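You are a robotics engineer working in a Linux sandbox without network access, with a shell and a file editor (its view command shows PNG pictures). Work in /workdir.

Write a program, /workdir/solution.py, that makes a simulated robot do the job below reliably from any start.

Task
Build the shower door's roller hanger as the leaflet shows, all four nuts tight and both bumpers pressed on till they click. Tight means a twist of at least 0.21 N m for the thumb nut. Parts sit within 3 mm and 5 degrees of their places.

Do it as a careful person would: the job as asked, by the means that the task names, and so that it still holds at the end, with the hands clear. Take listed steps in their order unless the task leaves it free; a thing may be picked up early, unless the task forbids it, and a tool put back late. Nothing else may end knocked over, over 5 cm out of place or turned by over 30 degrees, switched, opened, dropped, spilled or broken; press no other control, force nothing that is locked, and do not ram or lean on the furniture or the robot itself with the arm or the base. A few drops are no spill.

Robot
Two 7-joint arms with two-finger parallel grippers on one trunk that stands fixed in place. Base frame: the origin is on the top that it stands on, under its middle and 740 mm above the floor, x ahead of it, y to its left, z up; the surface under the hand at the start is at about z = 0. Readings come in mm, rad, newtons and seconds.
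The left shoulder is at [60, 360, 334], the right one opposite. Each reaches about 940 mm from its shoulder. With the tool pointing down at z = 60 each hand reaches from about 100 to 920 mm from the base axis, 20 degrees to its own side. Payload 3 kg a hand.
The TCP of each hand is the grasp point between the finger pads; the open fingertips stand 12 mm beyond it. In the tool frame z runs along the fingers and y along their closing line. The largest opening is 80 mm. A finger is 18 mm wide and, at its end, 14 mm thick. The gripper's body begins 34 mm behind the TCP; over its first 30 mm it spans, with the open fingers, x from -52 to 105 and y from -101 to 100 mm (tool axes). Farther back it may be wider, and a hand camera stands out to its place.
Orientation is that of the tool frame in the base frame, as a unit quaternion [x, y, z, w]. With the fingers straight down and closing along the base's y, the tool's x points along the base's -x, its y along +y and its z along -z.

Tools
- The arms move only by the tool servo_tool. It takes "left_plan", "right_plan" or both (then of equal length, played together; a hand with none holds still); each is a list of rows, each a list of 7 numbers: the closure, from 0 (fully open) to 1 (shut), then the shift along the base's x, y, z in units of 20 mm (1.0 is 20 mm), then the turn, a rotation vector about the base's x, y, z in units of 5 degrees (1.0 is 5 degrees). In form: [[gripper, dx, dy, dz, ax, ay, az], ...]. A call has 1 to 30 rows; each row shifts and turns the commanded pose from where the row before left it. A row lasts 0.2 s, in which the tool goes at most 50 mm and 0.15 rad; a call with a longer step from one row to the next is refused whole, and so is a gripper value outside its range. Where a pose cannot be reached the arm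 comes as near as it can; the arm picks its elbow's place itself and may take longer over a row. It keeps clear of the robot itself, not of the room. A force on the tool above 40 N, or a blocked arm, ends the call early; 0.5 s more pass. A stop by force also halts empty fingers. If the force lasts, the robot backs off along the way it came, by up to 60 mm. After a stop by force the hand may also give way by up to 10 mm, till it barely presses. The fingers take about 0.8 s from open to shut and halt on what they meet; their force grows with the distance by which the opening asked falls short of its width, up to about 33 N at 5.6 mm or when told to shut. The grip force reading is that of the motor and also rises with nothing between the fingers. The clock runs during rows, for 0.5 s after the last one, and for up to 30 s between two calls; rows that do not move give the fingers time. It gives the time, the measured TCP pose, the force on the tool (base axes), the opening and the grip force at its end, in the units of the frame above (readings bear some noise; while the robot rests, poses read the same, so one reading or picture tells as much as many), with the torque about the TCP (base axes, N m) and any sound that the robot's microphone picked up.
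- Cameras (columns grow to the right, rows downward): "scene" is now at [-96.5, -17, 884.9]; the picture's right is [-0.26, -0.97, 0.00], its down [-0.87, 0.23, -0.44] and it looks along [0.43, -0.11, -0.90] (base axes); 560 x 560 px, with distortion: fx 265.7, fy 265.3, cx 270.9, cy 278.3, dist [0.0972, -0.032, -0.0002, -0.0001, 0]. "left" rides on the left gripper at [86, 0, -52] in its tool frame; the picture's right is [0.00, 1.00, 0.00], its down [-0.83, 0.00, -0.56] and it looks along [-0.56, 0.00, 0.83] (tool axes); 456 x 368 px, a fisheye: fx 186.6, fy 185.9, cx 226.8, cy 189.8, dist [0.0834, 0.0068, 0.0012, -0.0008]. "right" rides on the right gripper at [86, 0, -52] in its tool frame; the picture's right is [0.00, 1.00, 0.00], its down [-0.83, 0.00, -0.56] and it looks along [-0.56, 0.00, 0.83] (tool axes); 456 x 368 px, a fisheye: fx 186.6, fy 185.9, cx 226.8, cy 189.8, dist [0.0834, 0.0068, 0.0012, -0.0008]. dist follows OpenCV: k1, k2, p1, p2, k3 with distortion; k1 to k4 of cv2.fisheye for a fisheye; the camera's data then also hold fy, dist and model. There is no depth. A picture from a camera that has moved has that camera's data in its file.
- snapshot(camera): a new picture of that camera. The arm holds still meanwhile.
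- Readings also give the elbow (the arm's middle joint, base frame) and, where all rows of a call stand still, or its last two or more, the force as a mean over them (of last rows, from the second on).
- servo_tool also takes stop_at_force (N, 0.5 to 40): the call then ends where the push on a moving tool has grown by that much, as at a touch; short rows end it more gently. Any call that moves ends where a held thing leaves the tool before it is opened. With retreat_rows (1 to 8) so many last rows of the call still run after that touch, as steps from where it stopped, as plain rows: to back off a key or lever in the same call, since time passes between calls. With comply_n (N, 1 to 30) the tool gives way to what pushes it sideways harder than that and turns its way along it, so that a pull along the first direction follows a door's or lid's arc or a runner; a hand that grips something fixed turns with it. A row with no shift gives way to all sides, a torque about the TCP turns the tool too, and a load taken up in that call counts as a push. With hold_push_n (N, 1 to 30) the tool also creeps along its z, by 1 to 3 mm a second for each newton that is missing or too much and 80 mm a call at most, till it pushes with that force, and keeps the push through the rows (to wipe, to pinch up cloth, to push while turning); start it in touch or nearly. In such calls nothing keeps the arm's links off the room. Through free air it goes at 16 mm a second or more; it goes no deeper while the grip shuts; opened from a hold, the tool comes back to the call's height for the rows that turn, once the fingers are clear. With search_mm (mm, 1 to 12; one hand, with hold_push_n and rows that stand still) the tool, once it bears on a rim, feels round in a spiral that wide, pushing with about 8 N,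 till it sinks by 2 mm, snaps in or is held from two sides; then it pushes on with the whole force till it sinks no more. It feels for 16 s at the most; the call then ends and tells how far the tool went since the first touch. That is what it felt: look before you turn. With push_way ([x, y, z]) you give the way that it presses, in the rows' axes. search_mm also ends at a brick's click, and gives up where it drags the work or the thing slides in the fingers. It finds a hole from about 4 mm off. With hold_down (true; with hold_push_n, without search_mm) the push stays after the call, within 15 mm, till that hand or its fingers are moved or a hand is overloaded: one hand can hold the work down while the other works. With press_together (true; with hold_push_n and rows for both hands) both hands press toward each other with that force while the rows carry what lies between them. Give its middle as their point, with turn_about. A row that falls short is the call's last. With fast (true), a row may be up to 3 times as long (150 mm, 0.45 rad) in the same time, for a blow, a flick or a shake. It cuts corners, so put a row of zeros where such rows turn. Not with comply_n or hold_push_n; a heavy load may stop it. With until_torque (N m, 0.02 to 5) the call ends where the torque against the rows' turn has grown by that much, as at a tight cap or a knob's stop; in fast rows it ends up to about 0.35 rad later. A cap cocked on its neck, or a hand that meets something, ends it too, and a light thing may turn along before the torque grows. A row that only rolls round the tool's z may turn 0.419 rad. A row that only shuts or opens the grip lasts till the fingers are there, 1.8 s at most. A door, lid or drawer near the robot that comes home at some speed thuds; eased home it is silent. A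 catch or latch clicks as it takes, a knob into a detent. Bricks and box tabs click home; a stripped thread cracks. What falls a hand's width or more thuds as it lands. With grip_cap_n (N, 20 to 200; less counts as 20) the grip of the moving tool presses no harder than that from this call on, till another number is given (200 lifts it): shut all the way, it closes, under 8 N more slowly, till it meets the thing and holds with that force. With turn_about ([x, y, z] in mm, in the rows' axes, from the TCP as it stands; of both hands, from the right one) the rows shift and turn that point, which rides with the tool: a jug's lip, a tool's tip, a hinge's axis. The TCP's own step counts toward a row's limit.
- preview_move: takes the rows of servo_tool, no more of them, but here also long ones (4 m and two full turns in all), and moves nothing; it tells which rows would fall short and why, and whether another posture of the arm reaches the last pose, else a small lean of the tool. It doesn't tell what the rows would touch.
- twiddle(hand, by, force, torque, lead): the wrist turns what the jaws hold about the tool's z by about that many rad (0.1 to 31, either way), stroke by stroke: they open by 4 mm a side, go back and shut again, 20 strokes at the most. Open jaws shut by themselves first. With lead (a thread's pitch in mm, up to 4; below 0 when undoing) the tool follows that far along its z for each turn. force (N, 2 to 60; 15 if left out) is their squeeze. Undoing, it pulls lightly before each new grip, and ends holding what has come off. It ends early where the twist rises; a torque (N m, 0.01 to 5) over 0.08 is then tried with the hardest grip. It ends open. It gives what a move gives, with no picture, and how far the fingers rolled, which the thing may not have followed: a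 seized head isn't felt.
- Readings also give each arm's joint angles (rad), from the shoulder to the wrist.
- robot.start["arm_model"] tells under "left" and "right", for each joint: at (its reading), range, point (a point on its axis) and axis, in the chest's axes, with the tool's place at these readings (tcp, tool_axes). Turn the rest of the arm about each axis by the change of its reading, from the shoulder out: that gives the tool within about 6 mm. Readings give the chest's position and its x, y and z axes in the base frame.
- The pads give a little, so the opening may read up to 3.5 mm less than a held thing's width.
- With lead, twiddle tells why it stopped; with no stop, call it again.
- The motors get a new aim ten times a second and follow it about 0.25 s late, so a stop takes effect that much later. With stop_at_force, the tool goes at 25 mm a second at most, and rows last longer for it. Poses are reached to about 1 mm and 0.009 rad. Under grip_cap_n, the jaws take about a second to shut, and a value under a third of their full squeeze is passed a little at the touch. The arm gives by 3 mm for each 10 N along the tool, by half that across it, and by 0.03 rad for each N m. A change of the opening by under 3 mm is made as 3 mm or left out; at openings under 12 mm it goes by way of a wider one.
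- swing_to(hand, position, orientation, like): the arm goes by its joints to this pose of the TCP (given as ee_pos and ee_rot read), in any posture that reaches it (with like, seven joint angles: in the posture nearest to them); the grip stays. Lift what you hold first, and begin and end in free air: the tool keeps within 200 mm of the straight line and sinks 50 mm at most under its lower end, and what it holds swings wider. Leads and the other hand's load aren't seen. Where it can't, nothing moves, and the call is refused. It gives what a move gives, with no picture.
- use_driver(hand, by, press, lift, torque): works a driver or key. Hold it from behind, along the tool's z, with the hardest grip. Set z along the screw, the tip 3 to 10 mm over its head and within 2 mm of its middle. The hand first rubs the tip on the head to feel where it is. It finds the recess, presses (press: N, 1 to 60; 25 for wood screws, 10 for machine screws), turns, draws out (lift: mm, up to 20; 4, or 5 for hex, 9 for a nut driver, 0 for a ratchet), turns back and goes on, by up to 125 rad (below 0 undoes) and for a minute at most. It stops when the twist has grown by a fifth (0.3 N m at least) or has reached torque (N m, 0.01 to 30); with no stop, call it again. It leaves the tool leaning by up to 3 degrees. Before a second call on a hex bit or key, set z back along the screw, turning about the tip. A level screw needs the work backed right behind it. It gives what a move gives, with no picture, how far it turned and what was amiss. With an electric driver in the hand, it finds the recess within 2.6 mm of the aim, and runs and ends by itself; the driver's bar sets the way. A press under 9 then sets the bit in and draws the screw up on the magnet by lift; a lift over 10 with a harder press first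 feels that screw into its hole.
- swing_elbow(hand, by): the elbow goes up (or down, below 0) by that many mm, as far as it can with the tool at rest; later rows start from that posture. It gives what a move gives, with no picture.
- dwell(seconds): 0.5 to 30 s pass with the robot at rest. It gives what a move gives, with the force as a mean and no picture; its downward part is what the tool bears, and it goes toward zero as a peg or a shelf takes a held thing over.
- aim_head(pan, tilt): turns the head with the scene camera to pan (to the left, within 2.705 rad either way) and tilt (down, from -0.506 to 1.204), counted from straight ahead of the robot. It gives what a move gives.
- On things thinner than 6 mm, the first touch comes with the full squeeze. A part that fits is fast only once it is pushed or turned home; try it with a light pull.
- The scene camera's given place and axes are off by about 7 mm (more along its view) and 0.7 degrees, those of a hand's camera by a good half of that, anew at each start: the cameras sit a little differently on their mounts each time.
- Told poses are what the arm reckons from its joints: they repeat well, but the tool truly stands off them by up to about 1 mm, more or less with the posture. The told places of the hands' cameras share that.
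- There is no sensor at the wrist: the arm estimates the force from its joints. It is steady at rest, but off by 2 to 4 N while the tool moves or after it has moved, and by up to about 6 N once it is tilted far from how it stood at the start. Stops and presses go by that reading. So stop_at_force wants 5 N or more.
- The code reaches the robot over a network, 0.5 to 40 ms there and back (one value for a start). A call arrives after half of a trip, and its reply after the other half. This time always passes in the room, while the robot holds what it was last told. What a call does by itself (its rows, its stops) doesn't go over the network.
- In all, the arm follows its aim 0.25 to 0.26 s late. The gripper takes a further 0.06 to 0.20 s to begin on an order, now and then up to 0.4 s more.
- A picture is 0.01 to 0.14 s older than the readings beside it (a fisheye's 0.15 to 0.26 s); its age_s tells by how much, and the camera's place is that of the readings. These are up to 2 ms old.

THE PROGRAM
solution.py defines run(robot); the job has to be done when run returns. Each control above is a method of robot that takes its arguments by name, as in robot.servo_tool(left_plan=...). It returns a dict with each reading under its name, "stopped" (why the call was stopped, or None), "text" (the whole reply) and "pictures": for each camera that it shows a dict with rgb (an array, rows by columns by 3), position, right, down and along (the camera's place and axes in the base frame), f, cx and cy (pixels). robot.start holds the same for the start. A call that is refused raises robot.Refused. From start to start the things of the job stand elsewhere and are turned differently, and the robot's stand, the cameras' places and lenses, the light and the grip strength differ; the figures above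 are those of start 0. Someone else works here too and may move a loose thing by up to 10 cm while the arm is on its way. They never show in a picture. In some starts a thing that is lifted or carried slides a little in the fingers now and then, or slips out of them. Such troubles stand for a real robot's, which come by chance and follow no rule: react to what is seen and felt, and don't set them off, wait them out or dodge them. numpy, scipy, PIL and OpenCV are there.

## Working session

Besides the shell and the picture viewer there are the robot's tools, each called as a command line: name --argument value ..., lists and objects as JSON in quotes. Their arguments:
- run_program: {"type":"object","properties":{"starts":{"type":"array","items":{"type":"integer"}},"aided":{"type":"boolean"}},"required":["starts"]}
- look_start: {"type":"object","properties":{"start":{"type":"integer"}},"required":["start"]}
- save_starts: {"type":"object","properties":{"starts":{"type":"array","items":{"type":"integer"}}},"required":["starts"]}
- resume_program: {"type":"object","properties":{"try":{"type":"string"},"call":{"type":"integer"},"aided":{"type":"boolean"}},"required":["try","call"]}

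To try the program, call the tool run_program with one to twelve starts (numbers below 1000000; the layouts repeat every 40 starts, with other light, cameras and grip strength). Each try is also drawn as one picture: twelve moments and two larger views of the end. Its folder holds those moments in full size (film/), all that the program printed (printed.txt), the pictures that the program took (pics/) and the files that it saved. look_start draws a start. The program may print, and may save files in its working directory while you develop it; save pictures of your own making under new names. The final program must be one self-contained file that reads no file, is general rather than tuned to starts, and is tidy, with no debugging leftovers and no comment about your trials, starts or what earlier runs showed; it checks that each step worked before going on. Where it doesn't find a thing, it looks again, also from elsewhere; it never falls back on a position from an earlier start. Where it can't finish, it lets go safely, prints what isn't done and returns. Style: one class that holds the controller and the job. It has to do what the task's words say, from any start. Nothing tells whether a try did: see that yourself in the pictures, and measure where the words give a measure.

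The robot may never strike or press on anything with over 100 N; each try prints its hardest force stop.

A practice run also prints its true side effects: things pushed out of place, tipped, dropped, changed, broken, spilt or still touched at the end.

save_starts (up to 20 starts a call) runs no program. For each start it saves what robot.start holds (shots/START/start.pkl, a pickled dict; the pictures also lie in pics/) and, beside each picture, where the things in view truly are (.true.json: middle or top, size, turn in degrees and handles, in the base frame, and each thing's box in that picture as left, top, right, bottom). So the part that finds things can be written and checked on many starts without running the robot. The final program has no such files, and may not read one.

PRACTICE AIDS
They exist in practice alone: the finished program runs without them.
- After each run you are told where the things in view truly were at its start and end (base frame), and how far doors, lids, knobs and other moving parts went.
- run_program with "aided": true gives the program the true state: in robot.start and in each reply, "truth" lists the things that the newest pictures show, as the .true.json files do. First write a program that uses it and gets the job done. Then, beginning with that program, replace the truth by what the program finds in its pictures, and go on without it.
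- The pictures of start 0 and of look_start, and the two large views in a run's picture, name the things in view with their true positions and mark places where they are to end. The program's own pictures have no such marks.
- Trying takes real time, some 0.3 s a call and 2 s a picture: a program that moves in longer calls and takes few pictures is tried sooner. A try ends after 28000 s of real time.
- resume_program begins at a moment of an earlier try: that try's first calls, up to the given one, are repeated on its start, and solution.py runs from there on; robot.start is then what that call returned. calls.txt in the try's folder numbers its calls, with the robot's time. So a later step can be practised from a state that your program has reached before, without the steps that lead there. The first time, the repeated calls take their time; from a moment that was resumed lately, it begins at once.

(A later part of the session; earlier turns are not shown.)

```bash
cd /workdir && cat src/d0_look.py
```

```text
    # ------------------------------------------------------------------ looking

    def view_of(self, camera, picture):
        blockers = [np.zeros((0, 4))]
        if camera in HANDS:
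            spheres = hand_spheres(self.opening(camera))[:-6]
            blockers.append(np.c_[self.pose(camera)[:3] + spheres[:, :3] @ self.axes(camera).T, spheres[:, 3] + 2])
        view = remounted(make_view(picture, np.vstack(blockers)), self.camera_error[camera])
        view.camera, view.table = camera, self.table_colour.get(camera)
        return view

    def look(self, camera):
        self.call("dwell", seconds=0.5)
        return self.view_of(camera, self.robot.snapshot(camera=camera)["pictures"][camera])

    def look_from(self, hand, place):
        """A view straight down from this place of the hand's camera, or None if the hand cannot get there."""
        poses = self.poses_at(hand, place, np.arange(24) * 15 * DEG, [20 * DEG])
        poses = shifted(poses, -tool_axes(poses) @ CAMERA_AT)
        opening = self.opening(hand) if self.held else 80
        options = self.options(hand, poses[:, None], opening, self.obstacles(), 0.3 * np.abs(poses[:, 3] - self.pose(hand)[3]))
        return self.look(hand) if options and self.approach(sorted(options, key=lambda option: option.cost)[:4]) else None

    def spot_plate(self, view):
        """Finds the dark plate roughly, anywhere in the view. The parts that are on it hide some of it."""
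        points, colours = top_view(view, (300, 0), 600, 4, PLATE.top)
        dark = np.clip((view.table[0] - colours[..., 0]) / 0.35 - 1.3, -1, 1) * in_sight(view, points)
        boxes = [(0, 0, 56, 120, 0.5), (70, 0, 12, 120, -0.125), (-70, 0, 12, 120, -0.125),
                 (0, 134, 56, 12, -0.125), (0, -134, 56, 12, -0.125)]
        score, (x, y, yaw) = best_pattern(points, dark, boxes, self.plate[3] + np.arange(-90, 90, 3) * DEG)
        found = score > 0.7 - 0.025 * len(self.done)
        if found:
            self.plate = np.array([x, y, 0, yaw])
        return found

    def spot_leaflet(self, view, trust=1.0):
        """Finds the lower edge of the pale leaflet beyond the plate, and keeps the best of all sightings."""
        points, colours = top_view(view, self.on_plate([220, 0, 0]), 400, 4, LEAFLET.foot)
        pale = np.clip((view.table[1] - colours[..., 1]) / 0.06 - 1, -1, 1) * in_sight(view, points)
        pale[(points - self.plate[:3]) @ heading(self.plate[3]) < 60] = 0
        boxes = [(12, 0, 12, 210, 0.3), (40, 0, 40, 210, 0.2), (-12, 0, 12, 210, -0.3),
                 (25, 230, 25, 15, -0.1), (25, -230, 25, 15, -0.1)]
        score, leaflet = best_pattern(points, pale, boxes, self.plate[3] + np.arange(-15, 16, 1.5) * DEG)
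        if trust * score > self.leaflet_score and (score > 0.6 or self.leaflet is None):
            self.leaflet, self.leaflet_score = leaflet, trust * score

    def get_bearings(self):
        """Finds the plate and the leaflet with the head's camera."""
        picture = self.robot.start["pictures"]["scene"]
        for pan in (0.0, 0.5, -0.5, 0.0, None):
            view = self.view_of("scene", picture)
            view.table = np.median(top_view(view, (280, 0), 200, 4, 0)[1], (0, 1))
            if self.spot_plate(view):
                self.to_wall = heading(self.plate[3])[:2]
                return self.spot_leaflet(view, trust=0.7)
            if pan is None:
                raise Mishap("the hanger plate is not to be seen")
            for hand in HANDS:
                self.move(hand, shifted(self.pose(hand), [0, np.sign(self.shoulder(hand)[1]) * 60, 30]))
            self.call("aim_head", pan=pan, tilt=1.1)
            picture = self.robot.snapshot(camera="scene")["pictures"]["scene"]

    def calibration_options(self, hand, along, turn):
        """Poses that show the plate, best over this spot of its length and with the wrist turned so far."""
        side, options = np.sign(self.shoulder(hand)[1]), []
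        for shift in product((0, 70), (0, -70 * side, -140 * side), (0, 70)):
            place = self.on_plate(np.add([0, side * along, 110], shift))
            poses = self.poses_at(hand, place, np.arange(24) * 15 * DEG, np.array([0, -25, 25]) * DEG)
            sight = unit(np.einsum("ni,nij->nj", self.plate[:3] - poses[:, :3], tool_axes(poses)) - CAMERA_AT)
            extra = (6 * np.abs(poses[:, 3] - self.easy_yaw(hand, place) - side * turn) + np.linalg.norm(shift) / 20
                     + 8 * np.abs(poses[:, 4]) + 40 * np.maximum(np.arccos(sight @ CAMERA_LOOKS) - 35 * DEG, 0))
            options += self.options(hand, poses[:, None], 80, self.obstacles(), extra)
        return options

    def calibrate(self, hand):
        """Works out how the hand's camera really sits, from the plate's outline seen with the wrist turned three ways."""
        views = [self.look(hand) for along, turn in ((70, 1.8), (0, 0.5), (-70, -0.8))
                 if self.approach(self.calibration_options(hand, along, turn))]
        plate = None
        if len(views) > 1:
            border = self.plate[:3] + rim((96, 160), 40, 6)[0] @ turned(self.plate[3]).T
            self.table_colour[hand] = views[0].table = np.median(
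                np.vstack([sample(view.colour, project(view, border))[in_sight(view, border)] for view in views]), 0)
            self.spot_plate(views[0])
            plate, self.camera_error[hand] = fit_plate(views, self.plate, np.zeros(7), (20, 12, 6, 3, 2), calibrate=True)
        if plate is None:
            raise Mishap(f"the {hand} hand's camera does not make out the plate")
        self.plate = plate

    def measure_plate(self, view):
        """Measures the plate anew, since it is loose; tells whether it was near where it was thought to be."""
        hiding = [spheres_of(self.seated(seat)) for seat in self.done] + ([spheres_of(self.carried())] if self.held else [])
        view = SimpleNamespace(**{**vars(view), "blockers": np.vstack([view.blockers, *hiding])})
        for reaches in ((4, 2), (18, 10, 5, 3, 2)):
            plate, _ = fit_plate([view], self.plate, self.camera_error[view.camera], reaches)
            if plate is not None:
                self.plate = plate
                return True
        return False

    def find_plate_again(self, hand):
        for offset in ([0, 0, 300], [-80, 80, 330], [-80, -80, 330]):
            view = self.look_from(hand, self.on_plate(offset))
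            if view and self.spot_plate(view) and self.measure_plate(view):
                return
        raise Mishap("the hanger plate is not to be seen")

    def ways_to_lie(self, kind):
        """How such a part may lie: its axes, the yaws to try and the height of what it lies on (None: table or plate)."""
        half_turn = np.arange(0, 360 if kind.one_way else 180, 15) * DEG
        if kind.length:
            ways = [(np.eye(3), np.arange(-3, 4) * DEG)]
        else:
            ways = [(np.eye(3), [0.0])] + [(UPSIDE_DOWN, [0.0])] * kind.one_way + [(kind.on_side, half_turn)] * (kind.height > 5)
        usual = [(*ways[-1 if kind is BUMPER else 0], kind.store)]
        return usual + [(*way, None) for way in ways] * (kind.name in self.astray)

    def parts_in(self, view, kind, centre, reach):
        """The loose parts of this kind that the view shows round this centre."""
        found = []
        taken = [prism_of(self.seated(seat)) for seat in self.done]
        for axes, yaws, floor in self.ways_to_lie(kind):
            height = half_height(kind, axes)
            for x, y, yaw in blobs(view, kind, centre, reach, (floor or 0) + 1.5 * height):
                on_plate = prism_distance(np.array([x, y, 0]), self.plate_prism())[0] < 0
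                place = np.array([x, y, height + (PLATE.top * on_plate if floor is None else floor)])
                border = place * [1, 1, 0] + (rim((90, 36), 20, 6)[0] @ turned(yaw).T if kind.length else circle(kind.radius + 14)[0])
                clear = bare(colours_at(view, border)) | (prism_distance(border, self.plate_prism())[:, 0] < 3)
                if (np.linalg.norm(place[:2] - centre[:2]) > reach or not in_sight(view, place[None])[0]
                        or on_plate and floor is not None or clear.mean() < (0.0 if floor else 0.55)
                        or self.room_distance(place) < 0 or prism_distance(place, self.robot_prisms()[0]).min() < 5):
                    continue
                thing = home_in(view, kind, place, turned(yaw) @ axes, LEVEL, 8 if len(yaws) == 1 else 6, UP, yaws)
                if self.credible(view, thing) and prism_distance(thing.place * [1, 1, 0], taken).min(initial=99) > 6:
                    found.append(thing)
        return found

    @staticmethod
    def credible(view, thing):
        """Whether the colour and the hole bear out what the edges suggest; notes which end of a bumper is the open one."""
        kind = thing.kind
        depth, facing = hole_depth(view, thing)
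        thing.distance = np.linalg.norm(thing.place - view.place)
        thing.sure_of_ends = 0.0
        if kind.blind and abs(facing) > 0.3:
            thing.sure_of_ends = abs(facing) * 150 / thing.distance
            if (depth > 0.4) == (facing > 0):
                thing.axes = thing.axes @ UPSIDE_DOWN
        holed = depth > 0.3 or abs(facing) < 0.5 or kind not in (NUT, ROLLER, BAR)
        whole = in_sight(view, thing.place + kind.points @ thing.axes.T).mean() > 0.8
        return (thing.score > (0.3 if kind is BUSH else 0.44 if kind is WASHER else 0.37) and holed and whole
                and tinted(colours_at(view, skin(thing)), kind).mean() > (0.3 if kind is BUSH else 0.7))

    def update_map(self, view):
        """Brings the list of loose parts up to date with all that this view shows."""
        centre, reach = (view.place + self.pose(view.camera)[:3]) / 2, min(1.2 * view.place[2] + 60, 330)
        fresh = []
        for kind in KINDS:
            if sum(seat.kind is kind for seat in self.done) + bool(self.held and self.held.kind is kind) < kind.count:
                fresh += self.parts_in(view, kind, centre, reach)
        kept = []
        for thing in sorted(fresh, key=lambda thing: -thing.score - 0.01 * thing.kind.radius):
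            if not any(self.overlap(thing, other) for other in kept):
                kept.append(thing)
        for old in self.things:
            new = next((thing for thing in kept if self.overlap(thing, old)), None)
            if new is None:
                patch = skin(old)
                gone = in_sight(view, patch).all() and np.linalg.norm((old.place - centre)[:2]) < reach
                if not (gone and bare(colours_at(view, patch)).mean() > 0.6 > tinted(colours_at(view, patch), old.kind).mean()):
                    kept.append(old)
            elif new.distance > 1.3 * old.distance and np.linalg.norm((new.place - old.place)[:2]) < 6:
                old.axes, old.sure_of_ends = self.surer_ends(old, new)
                kept = [thing for thing in kept if thing is not new] + [old]
            else:
                new.axes, new.sure_of_ends = self.surer_ends(new, old)
        self.things = kept
        spots = np.round(top_view(view, np.round(view.place / 40) * 40, 200, 40, 0)[0].reshape(-1, 3))
        patches = spots[:, None] + np.vstack([circle(15)[0], circle(40)[0]])
        self.bare_spots |= set(map(tuple, spots[(bare(colours_at(view, patches)) & in_sight(view, patches)).mean(1) > 0.9]))

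    @staticmethod
    def overlap(one, other):
        return min(prism_distance(a.place * [1, 1, 0], prism_of(b))[0] for a, b in ((one, other), (other, one))) < 4

    @staticmethod
    def surer_ends(thing, other):
        """The part's axes, turned end for end if another sighting of it knows better which end is which."""
        agreement = thing.axes[:, 2] @ other.axes[:, 2]
        if other.kind is not thing.kind or other.sure_of_ends <= thing.sure_of_ends or abs(agreement) < 0.8:
            return thing.axes, thing.sure_of_ends
        return thing.axes if agreement > 0 else thing.axes @ UPSIDE_DOWN, other.sure_of_ends

    def loose(self, kind):
        return [thing for thing in self.things if thing.kind is kind]

    def missing(self, kind):
        return len(self.loose(kind)) + sum(seat.kind is kind for seat in self.done) < kind.count

    def all_found(self):
        return not any(map(self.missing, KINDS))

    def survey(self, hand, centre, enough, height=260, own_side=False, looks=60):
        """Looks down from one place after another, outward from the centre, till enough has been found."""
        x, y = np.mgrid[-160:700:40, -720:721:40]
        unseen = np.c_[x.ravel(), y.ravel(), np.zeros(x.size)]
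        unseen = unseen[(self.room_distance(unseen) > 0) & (prism_distance(unseen, self.robot_prisms()[0]).min(1) > 0)]
        if own_side:
            unseen = unseen[unseen[:, 1] * np.sign(self.shoulder(hand)[1]) > -60]
        places = unseen[(unseen[:, 0] % 80 == 0) & (unseen[:, 1] % 80 == 0)] + UP * height
        places = places[(self.room_distance(places) > 60) & (prism_distance(places, self.robot_prisms()[0]).min(1) > 70)]
        while not enough() and len(places) and looks:
            worth = np.exp(-(np.linalg.norm(unseen[:, :2] - centre[:2], axis=1) / 350) ** 2) + 0.02
            gains = (np.linalg.norm(places[:, None, :2] - unseen[:, :2], axis=-1) < 0.75 * height) @ worth
            if gains.max() < (2.0 if own_side else 0.2):
                break
            place, places = places[gains.argmax()], np.delete(places, gains.argmax(), 0)
            view = self.look_from(hand, place)
            if view:
                looks -= 1
                self.spot_leaflet(view)
                self.update_map(view)
                near = np.linalg.norm(unseen[:, :2] - view.place[:2], axis=1) < 0.9 * height
                unseen = unseen[~(near & in_sight(view, unseen[:, None] + circle(25)[0]).all(1))]

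    def note_stands(self):
        """The peg block under the washers and the rest under the strips."""
        for parts, half, top in ((self.loose(WASHER), (55, 20), 10), (self.loose(GASKET) + self.loose(BAR), (60, 30), 12)):
            if len(parts) == 2:
                x, y, _ = parts[0].place - parts[1].place
                self.stands.append(prism((parts[0].place + parts[1].place) / 2, np.arctan2(y, x), half, 0, top))
```

```bash
cd /workdir && cat src/b0_motion.py src/c0_plan.py
```

```text
class HangerBuilder:
    """The controller and the job."""

    def __init__(self, robot):
        self.robot = robot
        self.reading = dict(robot.start)
        self.chest = np.array(robot.start["chest position"], float)
        self.arm = {hand: SimpleNamespace(**{key: np.array(value) for key, value in model.items()})
                    for hand, model in robot.start["arm_model"].items()}
        self.closure = dict.fromkeys(HANDS, 0.0)
        self.camera_error = {camera: np.zeros(7) for camera in (*HANDS, "scene")}
        self.table_colour = {}
        self.park_poses = {}
        self.parked_spheres = {}
        self.plate = np.zeros(4)
        self.to_wall = None
        self.leaflet = None
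        self.leaflet_score = 0.0
        self.things = []
        self.stands = []
        self.astray = set()
        self.bare_spots = set()
        self.visited = {hand: [] for hand in HANDS}
        self.done = []
        self.begun = None
        self.seat_hands = HANDS
        self.seat_lean = 0.0
        self.held = None
        self.last_seen = {}
        self.knocks = 0

    # ------------------------------------------------------------------ readings and rows

    def call(self, control, **arguments):
        reply = getattr(self.robot, control)(**arguments)
        self.reading.update(reply)
        held = self.held
        if held and (self.opening(held.hand) < held.least or "left the tool" in (reply["stopped"] or "")):
            self.held = None
            self.lose(held.kind, self.pose(held.hand)[:3])
            raise Mishap(f"the {held.kind.name} slipped out of the fingers")
        return reply

    def joints(self, hand):
        return np.array(self.reading[hand + "_joint angles"], float)

    def opening(self, hand):
        return float(self.reading[hand + "_gripper_width"])

    def axes(self, hand):
        return Rotation.from_quat(self.reading[hand + "_ee_rot"]).as_matrix()

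    def pose(self, hand):
        axes, q = self.axes(hand), self.joints(hand)
        wound = self.sense(hand) * (q[0] + q[2] - q[4] * np.cos(q[5]) - q[6])
        yaw = wound + wrap(np.arctan2(-axes[0, 1], axes[1, 1]) - wound)
        return np.array([*self.reading[hand + "_ee_pos"], yaw, np.arctan2(axes[2, 0], -axes[2, 2])])

    def row(self, hand, shift=(0, 0, 0), turn=(0, 0, 0)):
        return [self.closure[hand], *(float(v) / 20 for v in shift), *(float(v) / (5 * DEG) for v in turn)]

    def rows_through(self, hand, poses, start=None):
        """Rows to these poses from the measured pose, or from the pose given as the start."""
        place, axes = (self.pose(hand)[:3], self.axes(hand)) if start is None else (start[:3], tool_axes(start))
        turns = Rotation.from_matrix(np.concatenate([axes[None], tool_axes(poses)]))
        return [self.row(hand, shift, turn) for shift, turn in
                zip(np.diff(np.vstack([place, poses[:, :3]]), axis=0), (turns[1:] * turns[:-1].inv()).as_rotvec())]

    def play(self, hand, rows, **options):
        """Plays the rows; a few at a time, with an eye on the elbow, if that could reach the wall."""
        cramped = self.leaflet is not None and self.wall_distance(self.shoulder(hand)) < 400 and len(rows) > 1 and not options
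        count = 3 if cramped else 30
        for first in range(0, len(rows), count):
            reply = self.call("servo_tool", **{hand + "_plan": rows[first:first + count]}, **options)
            if reply["stopped"]:
                break
            if cramped:
                self.mind_elbow(hand)
        return reply

    def mind_elbow(self, hand):
        """Brings the elbow back on top if it has drifted toward the wall."""
        postures = np.vstack([self.joints(hand), self.posture(hand, self.pose(hand)[None])[0]])
        centres, radii = self.arm_spheres(hand, postures)
        gap, gap_on_top = (self.room_distance(centres) - radii)[:, 3:].min(1)
        self.note("  elbow", hand, gap, gap_on_top, self.reading[hand + "_elbow"]) if gap < 110 else None
        if gap < min(110, gap_on_top - 25):
            self.call("swing_elbow", hand=hand, by=200)

    def path(self, hand, stops, step, turn, start=None):
        """Poses from stop to stop; long legs arc round the shoulder instead of cutting by it."""
        centre = self.shoulder(hand)[:2]
        start = self.pose(hand) if start is None else start
        poses = []
        for stop in stops:
            ends = np.array([start, stop], float)
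            radius = np.linalg.norm(ends[:, :2] - centre, axis=1)
            bearing = np.arctan2(ends[:, 1] - centre[1], ends[:, 0] - centre[0])
            length = np.linalg.norm(ends[1, :3] - ends[0, :3])
            arcs = np.linalg.norm(ends[1, :2] - ends[0, :2]) > 120
            if arcs:
                length = np.linalg.norm([np.ptp(radius), np.ptp(bearing) * radius.max(), np.ptp(ends[:, 2])])
            count = int(max(1, np.ceil(length / step), np.ceil(np.linalg.norm(ends[1, 3:] - ends[0, 3:]) / turn)))
            leg = np.linspace(*ends, count + 1)[1:]
            if arcs:
                radius, bearing = np.linspace(*radius, count + 1)[1:], np.linspace(*bearing, count + 1)[1:]
                leg[:, :2] = centre + radius[:, None] * np.c_[np.cos(bearing), np.sin(bearing)]
            poses.append(leg)
            start = ends[1]
        return np.vstack(poses)

    def glide(self, hand, *stops, step=45.0, still=0, **options):
        rows = self.rows_through(hand, self.path(hand, stops, step, 0.13))
        return self.play(hand, rows + [self.row(hand)] * still, **options)

    def set_opening(self, hand, opening):
        self.closure[hand] = float(np.clip(1 - opening / 80, 0, 1))

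    def grip(self, hand, opening, **options):
        self.set_opening(hand, opening)
        return self.play(hand, [self.row(hand)], **options)

    # ------------------------------------------------------------------ kinematics and clearance

    def shoulder(self, hand):
        return self.arm[hand].point[0] + self.chest

    def sense(self, hand):
        return np.sign(self.arm[hand].axis[0][2])

    def bearing(self, hand, places):
        offset = np.asarray(places, float)[..., :2] - self.shoulder(hand)[:2]
        return np.arctan2(offset[..., 1], offset[..., 0])

    def forward(self, hand, q):
        """For many postures: points on the joints' axes, those axes, the TCP and the tool's axes."""
        arm = self.arm[hand]
        turn, shift = np.tile(np.eye(3), (len(q), 1, 1)), np.tile(self.chest, (len(q), 1))
        points, axes = [], []
        for point, axis, angle in zip(arm.point, unit(arm.axis), (q - arm.at).T):
            points.append(turn @ point + shift)
            axes.append(turn @ axis)
            turn = turn @ Rotation.from_rotvec(angle[:, None] * axis).as_matrix()
            shift = points[-1] - turn @ point
        return np.stack(points, 1), np.stack(axes, 1), turn @ arm.tcp + shift, turn @ arm.tool_axes.T

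    def posture(self, hand, poses):
        """Joint angles with the elbow on top, and how far they stay from their limits (below 0: out of reach)."""
        axes, sense = tool_axes(poses), self.sense(hand)
        bearing = self.bearing(hand, poses[:, :3] - 200 * axes[..., 2])
        q = np.tile([0, 0.4, 0, 2.1, 0, 0.5, 0], (len(poses), 1))
        q[:, 0], q[:, 6] = sense * bearing, sense * (bearing - poses[:, 3])
        for pull in [0.2] * 8 + [0.0] * 6:
            points, spins, tcp, now = self.forward(hand, q)
            turn = Rotation.from_matrix(axes @ now.transpose(0, 2, 1)).as_rotvec()
            error = np.hstack([(poses[:, :3] - tcp) / 300, turn])
            jacobian = np.concatenate([np.cross(spins, tcp[:, None] - points) / 300, spins], 2)
            untwist = -pull * q * [0, 0, 1, 0, 1, 0, 0]
            left = error - np.einsum("njk,nj->nk", jacobian, untwist)
            normal = jacobian.transpose(0, 2, 1) @ jacobian + 2e-3 * np.eye(6)
            change = untwist + (jacobian @ np.linalg.solve(normal, left[..., None]))[..., 0]
            q += change / np.maximum(1, np.abs(change).max(1, keepdims=True) / 0.5)
        low, high = self.arm[hand].range.T
        slack = np.minimum(q - low, high - q)
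        slack[:, 3] = np.minimum(slack[:, 3], q[:, 3] - 0.65)
        return q, np.where(np.linalg.norm(error, axis=1) < 0.01, slack.min(1), -1.0)

    def arm_spheres(self, hand, q):
        """Spheres that fill the upper arm (the first seven) and the forearm, for many postures."""
        points, axes, _, _ = self.forward(hand, q)
        shoulder, upper, elbow, wrist, flange = (points[:, i] for i in (1, 2, 3, 4, 6))
        fore = elbow + (wrist - elbow) - axes[:, 4] * np.sum((wrist - elbow) * axes[:, 4], -1, keepdims=True)
        centres = [shoulder + side * axes[:, 1] for side in (-70, 0, 70)]
        centres += [shoulder + share * (upper - shoulder) for share in (0.25, 0.5, 0.75, 1.0)]
        centres += [elbow + side * axes[:, 3] for side in (-55, 55)]
        centres += [fore + share * (wrist - fore) for share in (0.0, 0.25, 0.5, 0.75, 1.0)]
        centres += [wrist + side * axes[:, 5] for side in (-55, 55)]
        return np.stack(centres, 1), np.array([60.0] * 14 + [48.0] * 2)

    def robot_prisms(self):
        """The robot's fixed parts as they are, and the core of them from which it keeps its arms 25 mm away."""
        body = [prism((0, 0), 0, (0, 0), 50, 45), prism((10, 0), 0, (40, 20), 5, 110), prism((-20, 0), 0, (10, 0), 22, 900)]
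        core = [prism((0, 0), 0, (0, 0), 29, 36), prism((-27, 0), 0, (0, 0), 14, 108)]
        for hand in HANDS:
            foot = self.shoulder(hand)
            body += [prism(foot, 0, (0, 0), 58, 390), prism(foot - [70, 0, 0], 0, (65, 74), 20, 18)]
            core += [prism(foot, 0, (0, 0), 74, 140), prism(foot - [60, 0, 0], 0, (60, 0), 76, 87),
                     prism(foot - [97, 0, 0], 0, (70, 0), 89.5, 20)]
        return body, core

    def leaflet_distance(self, points):
        x, y, yaw = self.leaflet
        foot = np.array([x, y, LEAFLET.foot])
        outline = prism(foot + LEAFLET.half[0] * heading(yaw), yaw, LEAFLET.half, 0, LEAFLET.top)
        normal = np.cos(LEAFLET.slope) * UP - np.sin(LEAFLET.slope) * heading(yaw)
        return np.maximum(prism_distance(points, outline)[..., 0], (points - foot) @ normal)

    def wall_distance(self, points):
        """A wall may stand right behind the leaflet."""
        return 2 * LEAFLET.half[0] - (points[..., :2] - self.leaflet[:2]) @ self.to_wall

    def room_distance(self, points):
        return np.minimum(self.leaflet_distance(points), self.wall_distance(points))

    def clearance(self, hand, poses, opening, prisms=()):
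        """For each pose: the joints' slack and the gaps to the robot itself, to the room and to the table and things."""
        q, slack = self.posture(hand, poses)
        spheres = hand_spheres(opening)
        load = spheres_of(self.held) if self.held and self.held.hand == hand and self.held.kind.length else spheres[:0]
        spheres = np.vstack([load, spheres])
        centres = poses[:, None, :3] + spheres[:, :3] @ tool_axes(poses).transpose(0, 2, 1)
        arm, arm_radii = self.arm_spheres(hand, q)
        moving, radii = np.concatenate([centres, arm[:, 7:]], 1), np.r_[spheres[:, 3], arm_radii[7:]]
        fingers = np.r_[spheres[:, 2] > -30, np.zeros(len(arm_radii) - 7, bool)]
        slimmer = np.r_[np.where(spheres[:, 2] > -30, 4.5, 0) + np.where(spheres[:, 2] < -100, 3, 0), 18 + 0 * arm_radii[7:]]
        body, core = (prism_distance(moving, parts).min(-1) for parts in self.robot_prisms())
        to_robot = np.minimum(body - 3, core + slimmer - 25)
        if OTHER[hand] in self.parked_spheres:
            parked = self.parked_spheres[OTHER[hand]]
            apart = np.linalg.norm(moving[:, :, None] - parked[:, :3], axis=-1) - parked[:, 3]
            to_robot = np.minimum(to_robot, apart.min(-1) - 25)
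        to_own = np.linalg.norm(centres[:, :, None] - arm[:, None, :7], axis=-1).min(-1) - 72 - spheres[:, 3]
        to_things = np.minimum(prism_distance(moving, prisms).min(-1, initial=999), np.where(fingers, 999, moving[..., 2]))
        leaflet, wall = ((distance(moving) - radii).min(1) for distance in (self.leaflet_distance, self.wall_distance))
        return SimpleNamespace(slack=slack, robot=np.minimum((to_robot - radii).min(1), to_own.min(1)), leaflet=leaflet,
                               wall=wall, room=np.minimum(leaflet, wall), things=(to_things - radii)[:, len(load):].min(1))

    # ------------------------------------------------------------------ choosing poses and ways

    def easy_yaw(self, hand, places):
        """The yaw at which the wrist is in the middle of its range."""
        return self.bearing(hand, places) - self.sense(hand) * self.arm[hand].range[6].mean()

    def poses_at(self, hand, place, yaws, leans):
        """All these yaws with all these leans, the wrist wound as little as can be."""
        yaws, leans = (grid.ravel() for grid in np.meshgrid(yaws, leans))
        easy = self.easy_yaw(hand, place)
        return np.c_[np.tile(place, (len(yaws), 1)), easy + wrap(yaws - easy), leans]

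    def on_plate(self, point):
        return self.plate[:3] + turned(self.plate[3]) @ point

    def seated(self, seat):
        """The part as it is to sit."""
        return SimpleNamespace(kind=seat.kind, place=self.on_plate(seat.middle), axes=turned(self.plate[3] + TAU / 4))

    def plate_prism(self):
        return prism(self.plate, self.plate[3], np.array(PLATE.half) - PLATE.corner, PLATE.corner, PLATE.top)

    def obstacles(self, around=None):
        """All that stands on the table, but for this part and what it lies on or goes over."""
        studs = [prism(self.on_plate([x, side * y, 0]), 0, (0, 0), 4, top)
                 for x, y, top in (AXLE_STUD, CLAMP_STUD, PIN) for side in (1, -1)]
        parts = [prism_of(thing) for thing in self.things + [self.seated(seat) for seat in self.done]]
        prisms = np.array([self.plate_prism(), *studs, *parts, *self.stands])
        return prisms if around is None else prisms[prism_distance(around.place * [1, 1, 0], prisms) > 0]

    def costs(self, hand, moves, opening, prisms, daring=0.0):
        """How awkward each move (a list of poses) is; infinite where it would touch something or is out of reach.
        Daring lets it come that much nearer to the robot, which then has the last word."""
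        gaps = self.clearance(hand, moves.reshape(-1, 5), opening, prisms)
        slack, robot, room, things = (gap.reshape(len(moves), -1).min(1)
                                      for gap in (gaps.slack, gaps.robot, gaps.room, gaps.things))
        cost = (np.maximum(0.4 - slack, 0) * 8 + np.maximum(45 - robot, 0) / 12 + np.maximum(10 - robot, 0) / 3
                + np.maximum(40 - room, 0) / 15 + np.maximum(12 - things, 0) / 4 + 0.6 * self.parked(hand)
                + 0.2 * np.abs(moves[:, 0, 3] - self.easy_yaw(hand, moves[:, 0])))
        return np.where((slack > 0.04) & (robot > -daring) & (room > 8) & (things > 1.5), cost, np.inf)

    def options(self, hand, moves, opening, prisms, extra=0.0, daring=0.0, thing=None):
        """The moves that can be made. Those like one that was tried for this step before cost more."""
        costs = self.costs(hand, moves, opening, prisms, daring) + extra
        for pose in self.visited[hand]:
            costs += 1.5 * np.all(np.abs(moves[:, -1] - pose) < [20, 20, 20, 0.4, 0.15], 1)
        return [SimpleNamespace(hand=hand, stops=stops, opening=opening, cost=cost, thing=thing)
                for stops, cost in zip(moves, costs) if np.isfinite(cost)]

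    def routes(self, hand, goal, opening, winding):
        """Ways from the present pose to the goal that keep clear of things, the simplest first."""
        start, prisms = self.pose(hand), self.obstacles()

        def gaps(poses):
            gaps = self.clearance(hand, poses, opening, prisms)
            return np.c_[100 * gaps.slack, gaps.robot, gaps.leaflet, gaps.wall, gaps.things]

        limits = np.minimum([5, 0, 20, 20, 8], gaps(np.array([start, goal])).min(0) - 3)

        def clear_part(start, stops):
            """The poses of a way as far as it is clear, and whether that is all of it."""
            poses = self.path(hand, stops, 30, 0.2, start)
            clear = np.logical_and.accumulate(np.all(gaps(poses) >= limits, 1))
            return poses[clear], clear[-1]

        for stops in chain(self.plain_ways(hand, start, goal), self.winding_ways(start, goal, clear_part) if winding else ()):
            if clear_part(start, stops)[1]:
                yield stops

    def plain_ways(self, hand, start, goal):
        if np.linalg.norm(goal[:2] - start[:2]) < 30 and np.abs(goal[3:] - start[3:]).max() < 0.3:
            yield [goal]
        for height in (TRAVEL_Z, 170, 280):
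            yield [raised(start, height), raised(goal, height), goal]
        for height in (130, 280, 400):
            for radius in (430, 310, 540):
                ring = [np.r_[(self.shoulder(hand) + radius * heading(self.bearing(hand, end)))[:2], height, end[3], end[4] / 2]
                        for end in (start, goal)]
                yield [raised(start, min(height, 280)), *ring, raised(goal, min(height, 280)), goal]

    @staticmethod
    def winding_ways(start, goal, clear_part):
        """Ways found by growing a tree of clear legs at random from each end till the two trees meet."""
        random, weights = np.random.default_rng(0), np.array([1, 1, 1, 120, 200])
        trees = [[start], [start, raised(start, TRAVEL_Z)]], [[goal], [goal, raised(goal, TRAVEL_Z)]]

        def grow(tree, target):
            branch = min(tree, key=lambda branch: np.linalg.norm((branch[-1] - target) * weights))
            poses, reached = clear_part(branch[-1], [target])
            tree += [branch + [pose] for pose in poses[-1:]]
            return len(poses), reached

        for turn in range(700):
            tree, other = trees[turn % 2], trees[1 - turn % 2]
            target = tree[random.integers(len(tree))][-1] + random.normal(size=5) * [130, 130, 110, 0.6, 0.35]
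            target[2], target[4] = np.clip(target[2], TRAVEL_Z, 600), np.clip(target[4], LEANS[0], LEANS[-1])
            if grow(tree, target)[0] and grow(other, tree[-1][-1])[1]:
                way, stops = trees[0][-1] + trees[1][-1][-2::-1], [start]
                while len(way) > 1:
                    way = way[next((i for i in range(len(way) - 1, 1, -1) if clear_part(way[0], [way[i]])[1]), 1):]
                    stops.append(way[0])
                yield stops[1:]

    def objection(self, hand, stops):
        """What the robot itself has against following these stops from where it is, or None."""
        for coarse in (1.0, 1.4, 2.0, 3.0):
            poses = self.path(hand, stops, 60 * coarse, 0.4 * coarse)
            if len(poses) <= 30:
                break
        try:
            text = self.robot.preview_move(**{hand + "_plan": self.rows_through(hand, poses)})["text"]
        except self.robot.Refused as refusal:
            return str(refusal)
        return text if "fall short" in text else None

    def arrived(self, hand, goal):
        error = self.pose(hand) - goal
        return np.linalg.norm(error[:3]) < 6 and np.abs(wrap(error[3:])).max() < 0.06

    def move(self, hand, *stops, **options):
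        """A move through free air."""
        if self.glide(hand, *stops, **options)["stopped"]:
            self.knocks += 1
            raise Mishap(f"the {hand} arm was stopped on its way")
        return self.arrived(hand, stops[-1])

    def travel(self, hand, stops, opening, winding):
        """Goes to the first of the stops, if the arm can get there and on through the others."""
        for route in islice(self.routes(hand, stops[0], opening, winding), 6 if winding else 3):
            objection = self.objection(hand, [*route, *stops[1:]])
            if objection is None:
                if not self.held:
                    self.set_opening(hand, opening)
                return self.move(hand, *route, step=25.0 if self.held else 45.0)
            if "no clear posture" in objection:
                break
        return False

    def approach(self, options):
        """Goes to the start of the best option that an arm can follow, and returns that option."""
        options = sorted(options, key=lambda option: option.cost)
        for winding, hand in product((False, True), dict.fromkeys(option.hand for option in options)):
            self.park(OTHER[hand])
            for fresh_posture in (False, True):
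                if fresh_posture and not self.untwist(hand):
                    break
                for option in [option for option in options if option.hand == hand][:2 if winding else 10]:
                    self.visited[hand].append(option.stops[-1])
                    if self.travel(hand, option.stops, option.opening, winding):
                        return option
        return None

    def untwist(self, hand):
        """The elbow drifts aside over many moves: brings it back on top if it has, and tells whether it had."""
        if np.abs(self.joints(hand)[[2, 4]]).max() < 0.35 and self.parked(hand):
            return False
        self.park(hand, limit=0.35)
        return True

    def choose_park_poses(self):
        """For each arm a pose out of the other's way: out to its side, or high up if the wall is there."""
        for hand in HANDS:
            side = np.sign(self.shoulder(hand)[1])
            for bearing, radius, height in ((90, 480, 300), (65, 480, 300), (0, 300, 620), (-30, 300, 620), (-60, 300, 620)):
                pose = np.r_[(self.shoulder(hand) + radius * heading(side * bearing * DEG))[:2], height, side * bearing * DEG, 0]
                if self.clearance(hand, pose[None], 80).room[0] > 60:
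                    break
            centres, radii = self.arm_spheres(hand, self.posture(hand, pose[None])[0])
            self.park_poses[hand] = pose
            self.parked_spheres[hand] = np.vstack([np.c_[centres[0], radii], np.r_[pose[:3] + 90 * UP, 115]])

    def parked(self, hand):
        return np.linalg.norm(self.pose(hand)[:3] - self.park_poses[hand][:3]) < 30

    def park(self, hand, limit=1.0):
        """Takes the arm out of the other's way, and there gives it a fresh posture if it is twisted past the limit."""
        goal = self.park_poses[hand]
        if not self.parked(hand) and not self.travel(hand, [goal], self.opening(hand), winding=True):
            self.move(hand, shifted(self.pose(hand), UP * max(0, 320 - self.pose(hand)[2])))
        if not self.parked(hand) or np.abs(self.joints(hand)[[2, 4]]).max() > limit:
            try:
                self.call("swing_to", hand=hand, position=goal[:3].tolist(), like=self.posture(hand, goal[None])[0][0].tolist(),
                          orientation=Rotation.from_matrix(tool_axes(goal)).as_quat().tolist())
            except self.robot.Refused:
                if not self.parked(hand):
                    raise
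```

```bash
cd /workdir && cat src/e0_handle.py
```

```text
    # ------------------------------------------------------------------ taking and moving parts

    def carried(self):
        """The held part in the base frame."""
        hand = self.held.hand
        return SimpleNamespace(kind=self.held.kind, place=self.pose(hand)[:3] + self.axes(hand) @ self.held.place,
                               axes=self.axes(hand) @ self.held.axes)

    def grip_poses(self, hand, thing, yaws, leans):
        """Poses that take the part between the pads; a lying bush is taken past its flange."""
        kind = thing.kind
        poses = self.poses_at(hand, thing.place, yaws, leans)
        if kind.one_way and not standing(thing):
            poses[across(thing, poses), :3] += (8 if kind is BUSH else -2) * thing.axes[:, 2]
        bottom = thing.place[2] - half_height(kind, thing.axes)
        height = np.where(poses[:, 4] == 0, kind.grip, 0.6 * kind.height) if standing(thing) else kind.radius
        lowest = lowest_tcp(poses[:, 4]) + (3 if kind is BUSH and upright(thing) else -1.7 * (bottom > 10))
        poses[:, 2] = bottom + np.maximum(height, lowest)
        return poses

    def grips(self, hands, thing, leans, straits=False):
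        """Ways to grip the part. In straits: any yaw, a narrower opening and grips with the very fingertips."""
        kind = thing.kind
        step = 180 if kind.length else 7.5 if straits else 15 if standing(thing) else 180
        opening = widest(thing) + 8 if straits else (kind.width if upright(thing) else 2 * kind.radius) + 16
        options = []
        for hand in hands:
            square = self.grip_poses(hand, thing, yaw_of(thing) + np.arange(0, 360, step) * DEG, leans)
            for back in (0.0, 4.0, 8.0) if straits else (0.0,):
                poses = shifted(square, back * hand_side(square))
                extra = 0.2 * np.abs(poses[:, 3] - self.pose(hand)[3]) + 0.5 * back + self.lean_cost(thing, poses)
                options += self.options(hand, np.stack([backed(poses, LOOK_BACK), poses], 1), opening,
                                        self.obstacles(around=thing), extra, 8.0 * straits, thing)
        return options

    @staticmethod
    def lean_cost(thing, poses):
        """Parts are best taken from above, unless a lean leaves the wrist room to tip one over that is not upright."""
        from_above = 2 * np.abs(poses[:, 4])
        if upright(thing):
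            return from_above
        toward_top = -tool_axes(poses)[..., 1] @ np.cross(thing.axes[:, 2], UP)
        down, up = poses[:, 4] - LEANS[0], LEANS[-1] - poses[:, 4]
        room = np.where(toward_top > 0, down, up) if thing.kind.one_way and not standing(thing) else np.maximum(down, up)
        square = across(thing, poses)
        return np.where(square & (room > 68 * DEG), 3 * (TAU / 4 - room), 20 + from_above + 3 * ~square)

    def drags(self, thing):
        """Ways to draw the part toward a leaning hand, with the shut fingertips on its top."""
        options = []
        for hand in HANDS:
            poses = self.poses_at(hand, np.r_[thing.place[:2], prism_of(thing)[-1]], np.arange(48) * 7.5 * DEG, STEEP_LEANS)
            poses = shifted(by_fingertips(poses), 0.3 * thing.kind.width * standing(thing) * hand_side(poses))
            moves = np.stack([backed(poses, LOOK_BACK), poses, shifted(poses, 45 * hand_side(poses))], 1)
            options += self.options(hand, moves, 0, self.obstacles(around=thing), daring=8.0, thing=thing)
        return options

    def seat_options(self, hand, seat, lean):
        """Ways to bring a part over its seat and down, best with the plate's near end in view and room to turn."""
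        kind, goal = seat.kind, self.seated(seat)
        poses = self.grip_poses(hand, goal, yaw_of(goal) + np.arange(0, 360, 180 if kind.length else 15) * DEG, [lean])
        moves = np.stack([shifted(poses, UP * (TRAVEL_Z - poses[:, 2:3])), poses], 1)
        hides_end = np.maximum(np.sin(poses[:, 3] - self.plate[3]) * np.sign(seat.middle[1]) - 0.3, 0)
        options = self.options(hand, moves, kind.width + 10, self.obstacles(around=goal),
                               5 * hides_end + 0.2 * np.abs(poses[:, 3] - self.pose(hand)[3]))
        yaws = np.array([option.stops[1, 3] for option in options])
        for option in options if kind is NUT else ():
            option.cost -= 0.7 * np.sum(np.abs(yaws - option.stops[1, 3]) < 0.85)
        return options

    def choose_hands(self, seat):
        """Settles which hands are to serve the seat and with what lean. A nut needs an upright hand with room to turn."""
        for lean in [0.0] if seat.kind is NUT else sorted(LEANS[1:-2], key=abs):
            room = {hand: len(self.seat_options(hand, seat, lean)) for hand in HANDS}
            needed = min(max(room.values()), 12 if seat.kind is NUT else 1 if seat.kind.length else 2)
            if needed:
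                self.seat_hands, self.seat_lean = [hand for hand in HANDS if room[hand] >= needed], lean
                return
        raise Mishap(f"no hand reaches the seat of the {seat.name}")

    def plans_to_take(self, things):
        """Lists of options, from the handiest on. A part that has fallen on the plate comes first."""
        on_plate = [thing for thing in things if prism_distance(thing.place * [1, 1, 0], self.plate_prism())[0] < 0]
        for group in (on_plate, things):
            yield [grip for thing in filter(upright, group) for grip in self.grips(self.seat_hands, thing, [self.seat_lean])]
            yield [grip for thing in group for grip in self.grips(HANDS, thing, LEANS)]
            yield [grip for thing in group for grip in self.grips(HANDS, thing, np.union1d(LEANS, STEEP_LEANS), True)]
        yield [drag for thing in things for drag in self.drags(thing)]

    def find(self, kind):
        """The loose parts of this kind. Looks round for one that was lost, and searches the table if none is known."""
        centre = self.last_seen.get(kind.name, self.plate[:3])
        if kind.name in self.last_seen:
            self.survey(min(HANDS, key=self.parked), centre, lambda: not self.missing(kind), 220, looks=2)
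        for height in (230, 290, 190):
            for hand in sorted(HANDS, key=self.parked):
                self.survey(hand, centre, lambda: self.loose(kind), height)
            if self.loose(kind):
                return self.loose(kind)
            self.astray.add(kind.name)
        raise Mishap(f"no {kind.name} is to be seen")

    def pick(self, kind):
        """Grips a part of this kind, after a close look at it, and lifts it."""
        for _ in range(8):
            option = next(filter(None, map(self.approach, self.plans_to_take(self.find(kind)))), None)
            if option is None:
                self.things = [thing for thing in self.things if thing.kind is not kind]
                raise Mishap(f"no {kind.name} can be reached")
            hand, old = option.hand, option.thing
            self.things = [thing for thing in self.things if thing is not old]
            self.update_map(self.look(hand))
            thing = min(self.loose(kind), key=lambda thing: np.linalg.norm(thing.place - old.place), default=None)
            if thing is None or np.linalg.norm(thing.place - old.place) > 8 or upright(thing) != upright(old):
                self.lose(kind, old.place)
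                continue
            thing.axes, thing.sure_of_ends = self.surer_ends(thing, old)
            turn = 0.0 if standing(thing) and not kind.length else wrap(yaw_of(thing) - yaw_of(old), TAU / 2)
            if abs(turn) > 0.25 or kind.one_way and thing.axes[:, 2] @ old.axes[:, 2] < 0:
                continue
            if option.opening:
                self.seize(hand, thing, option.stops[1] + np.r_[thing.place - old.place, turn, 0])
                return self.lift(hand)
            self.drag(hand, thing, *shifted(option.stops[1:], thing.place - old.place))
        raise Mishap(f"the {kind.name} is not where it was seen")

    def lose(self, kind, place):
        """From now on a part of this kind may lie any way up; it is to be looked for round this place first."""
        self.astray.add(kind.name)
        self.last_seen[kind.name] = place

    def settle(self, hand, goal):
        """Brings the tool to the goal as closely as the arm can."""
        for _ in range(3):
            error = self.pose(hand) - goal
            if np.linalg.norm(error[:2]) < 0.3 and abs(error[2]) < 0.6 and np.abs(error[3:]).max() < 0.006:
                break
            self.move(hand, goal, still=1)

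    def drag(self, hand, thing, start, end):
        self.move(hand, shifted(start, 8 * UP), step=20)
        self.glide(hand, shifted(start, -3 * UP), step=2, stop_at_force=6)
        pressing = shifted(self.pose(hand), -1.5 * UP)
        self.glide(hand, pressing, shifted(pressing, end[:3] - start[:3]), step=5)
        self.move(hand, shifted(self.pose(hand), 8 * UP), backed(end, LOOK_BACK), step=15)
        self.things = [other for other in self.things if other is not thing]
        self.lose(thing.kind, thing.place)
        self.update_map(self.look(hand))

    def seize(self, hand, thing, pose):
        kind = thing.kind
        square = across(thing, pose)
        least = (kind.width if square else min(kind.width, kind.height)) - 5
        self.move(hand, backed(pose, 28), step=20)
        self.settle(hand, backed(pose, 28))
        for _ in range(2):
            if not self.glide(hand, pose, step=4, stop_at_force=8)["stopped"]:
                break
        self.things = [other for other in self.things if other is not thing]
        if np.linalg.norm(self.pose(hand)[:3] - pose[:3]) > 3:
            self.lose(kind, thing.place)
            raise Mishap(f"the fingers do not get down round the {kind.name}")
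        self.grip(hand, 0)
        if not least < self.opening(hand) < widest(thing) + 2:
            self.lose(kind, thing.place)
            raise Mishap(f"the fingers did not close on the {kind.name}")
        place = (thing.place - self.pose(hand)[:3]) @ self.axes(hand) * [1, 0, 1]
        axes = self.axes(hand).T @ thing.axes
        self.held = SimpleNamespace(kind=kind, hand=hand, place=place, least=least, doubtful=False,
                                    axes=tipped(np.arctan2(axes[0, 2], axes[2, 2])) if square else axes)

    def lift(self, hand):
        clear = shifted(self.pose(hand), 14 * UP)
        self.move(hand, clear, raised(clear, TRAVEL_Z), step=20)

    def check_hold(self, view):
        """Makes sure that the part has not tipped between the fingers."""
        part, axes = self.carried(), self.axes(self.held.hand)
        straight, best = (home_in(view, part.kind, part.place, part.axes, axes.T[::2], 4, axes[:, 1], angles)
                          for angles in ([0.0], np.arange(-45, 46, 5) * DEG))
        self.note("hold", straight.score, best.score)
        if best.score > max(straight.score + 0.18, 0.4):
            self.held.axes, self.held.doubtful = axes.T @ best.axes, True
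            raise Mishap(f"the {part.kind.name} has tipped between the fingers")

    def held_tilt(self, leans):
        """The angle between the held part's bore and the vertical, for each of these leans."""
        upward = tool_axes(np.c_[np.zeros((len(leans), 4)), leans])[:, 2] @ self.held.axes[:, 2]
        return np.arccos(np.clip(upward if self.held.kind.one_way else np.abs(upward), -1, 1))

    def room_round(self, thing):
        """The gap between the part's outline and all else; none where the table was not seen to be bare."""
        line = spheres_of(thing)[:, :3] * [1, 1, 0]
        known = set(map(tuple, np.round(line / 40) * 40)) <= self.bare_spots
        return known * min(prism_distance(line, self.obstacles()).min(), self.room_distance(line).min() - 30) - thing.kind.radius

    def free_spots(self, hand):
        """Bare places on the table with room round them, the handiest first."""
        spots = np.array(list(self.bare_spots))
        room = np.minimum.reduce([prism_distance(spots, self.obstacles()).min(1), self.room_distance(spots) - 50,
                                  prism_distance(spots, self.robot_prisms()[0]).min(1) - 70])
        strain = {either: np.maximum(np.abs(np.linalg.norm((spots - self.shoulder(either))[:, :2], axis=1) - 470) - 120, 0)
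                  for either in HANDS}
        costs = (np.maximum(80 - room, 0) + strain[hand] / 2 + np.min([strain[either] for either in self.seat_hands], 0)
                 + np.linalg.norm(spots - self.pose(hand)[:3], axis=1) / 20 + np.linalg.norm(spots - self.plate[:3], axis=1) / 15)
        return spots[room > 30][np.argsort(costs[room > 30])]

    def resting_options(self, spot):
        """Ways to set the held part down here: upright if the wrist can tip it so far, else on its side or other end."""
        held, options = self.held, []
        leans = np.linspace(LEANS[0], LEANS[-1], 42)
        for quarters in range(1 if held.kind.length else 3 if held.kind.one_way else 2):
            misses = np.abs(self.held_tilt(leans) - quarters * TAU / 4)
            best = np.argmin(misses + 0.05 * np.abs(leans))
            if misses[best] < 23 * DEG:
                poses = self.poses_at(held.hand, spot, np.arange(12) * 30 * DEG, [leans[best]])
                axes = tool_axes(poses)
                poses = shifted(poses, UP * half_height(held.kind, axes @ held.axes)[:, None] - axes @ held.place)
                poses[:, 2] = np.maximum(poses[:, 2], lowest_tcp(poses[:, 4]))
                extra = 30 * quarters + 0.2 * np.abs(poses[:, 3] - self.pose(held.hand)[3])
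                options += self.options(held.hand, np.stack([shifted(poses, 45 * UP), poses], 1),
                                        self.opening(held.hand) + 16, self.obstacles(), extra)
        for option in options:
            axes = tool_axes(option.stops[1]) @ held.axes
            option.thing = SimpleNamespace(kind=held.kind, place=spot + UP * half_height(held.kind, axes), axes=axes)
        return [option for option in options if self.room_round(option.thing) > 16]

    def handy_resting_options(self):
        """Ways to set the held part down, weighed by how well it can be taken from there for its seat or to tip it."""
        options = []
        usable = filter(None, map(self.resting_options, self.free_spots(self.held.hand)))
        for rank, options_there in enumerate(islice(usable, 14)):
            for option in options_there:
                option.cost += 0.2 * rank
                options.append(option)
        weighed, good = [], 0
        for option in sorted(options, key=lambda option: option.cost):
            hands, leans = (self.seat_hands, [self.seat_lean]) if upright(option.thing) else (HANDS, STEEP_LEANS[:-1])
            again = np.mean(sorted([grip.cost for grip in self.grips(hands, option.thing, leans)] + [25, 25])[:2])
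            option.cost += again
            weighed.append(option)
            good += again < 10
            if good == 6 or len(weighed) == 80:
                break
        return weighed

    def set_down(self):
        """Puts the held part on a free spot where it is easy to take again."""
        hand, kind = self.held.hand, self.held.kind
        for _ in range(4):
            option = self.approach(self.handy_resting_options())
            if option is None:
                break
            view = self.look(hand)
            view.blockers = np.vstack([view.blockers, spheres_of(self.carried())])
            self.update_map(view)
            if self.room_round(option.thing) < 12:
                continue
            self.move(hand, shifted(option.stops[1], 16 * UP), step=20)
            self.glide(hand, option.stops[1], step=3, stop_at_force=6)
            self.release(16)
            self.move(hand, backed(self.pose(hand), LOOK_BACK), step=15)
            self.lose(kind, option.thing.place)
            self.update_map(self.look(hand))
            return
        raise Mishap(f"there is no free spot for the {kind.name}")

    def release(self, wider):
        hand, self.held = self.held.hand, None
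        self.grip(hand, self.opening(hand) + wider)

    def take(self, kind):
        """Gets a part into a hand as its seat needs it; first sets it down elsewhere, or tips it over, if need be."""
        for _ in range(6):
            if not self.held:
                self.pick(kind)
            if self.held.hand in self.seat_hands and self.held_tilt([self.seat_lean])[0] < 3 * DEG and not self.held.doubtful:
                return
            self.set_down()
        raise Mishap(f"the {kind.name} cannot be taken upright")
```

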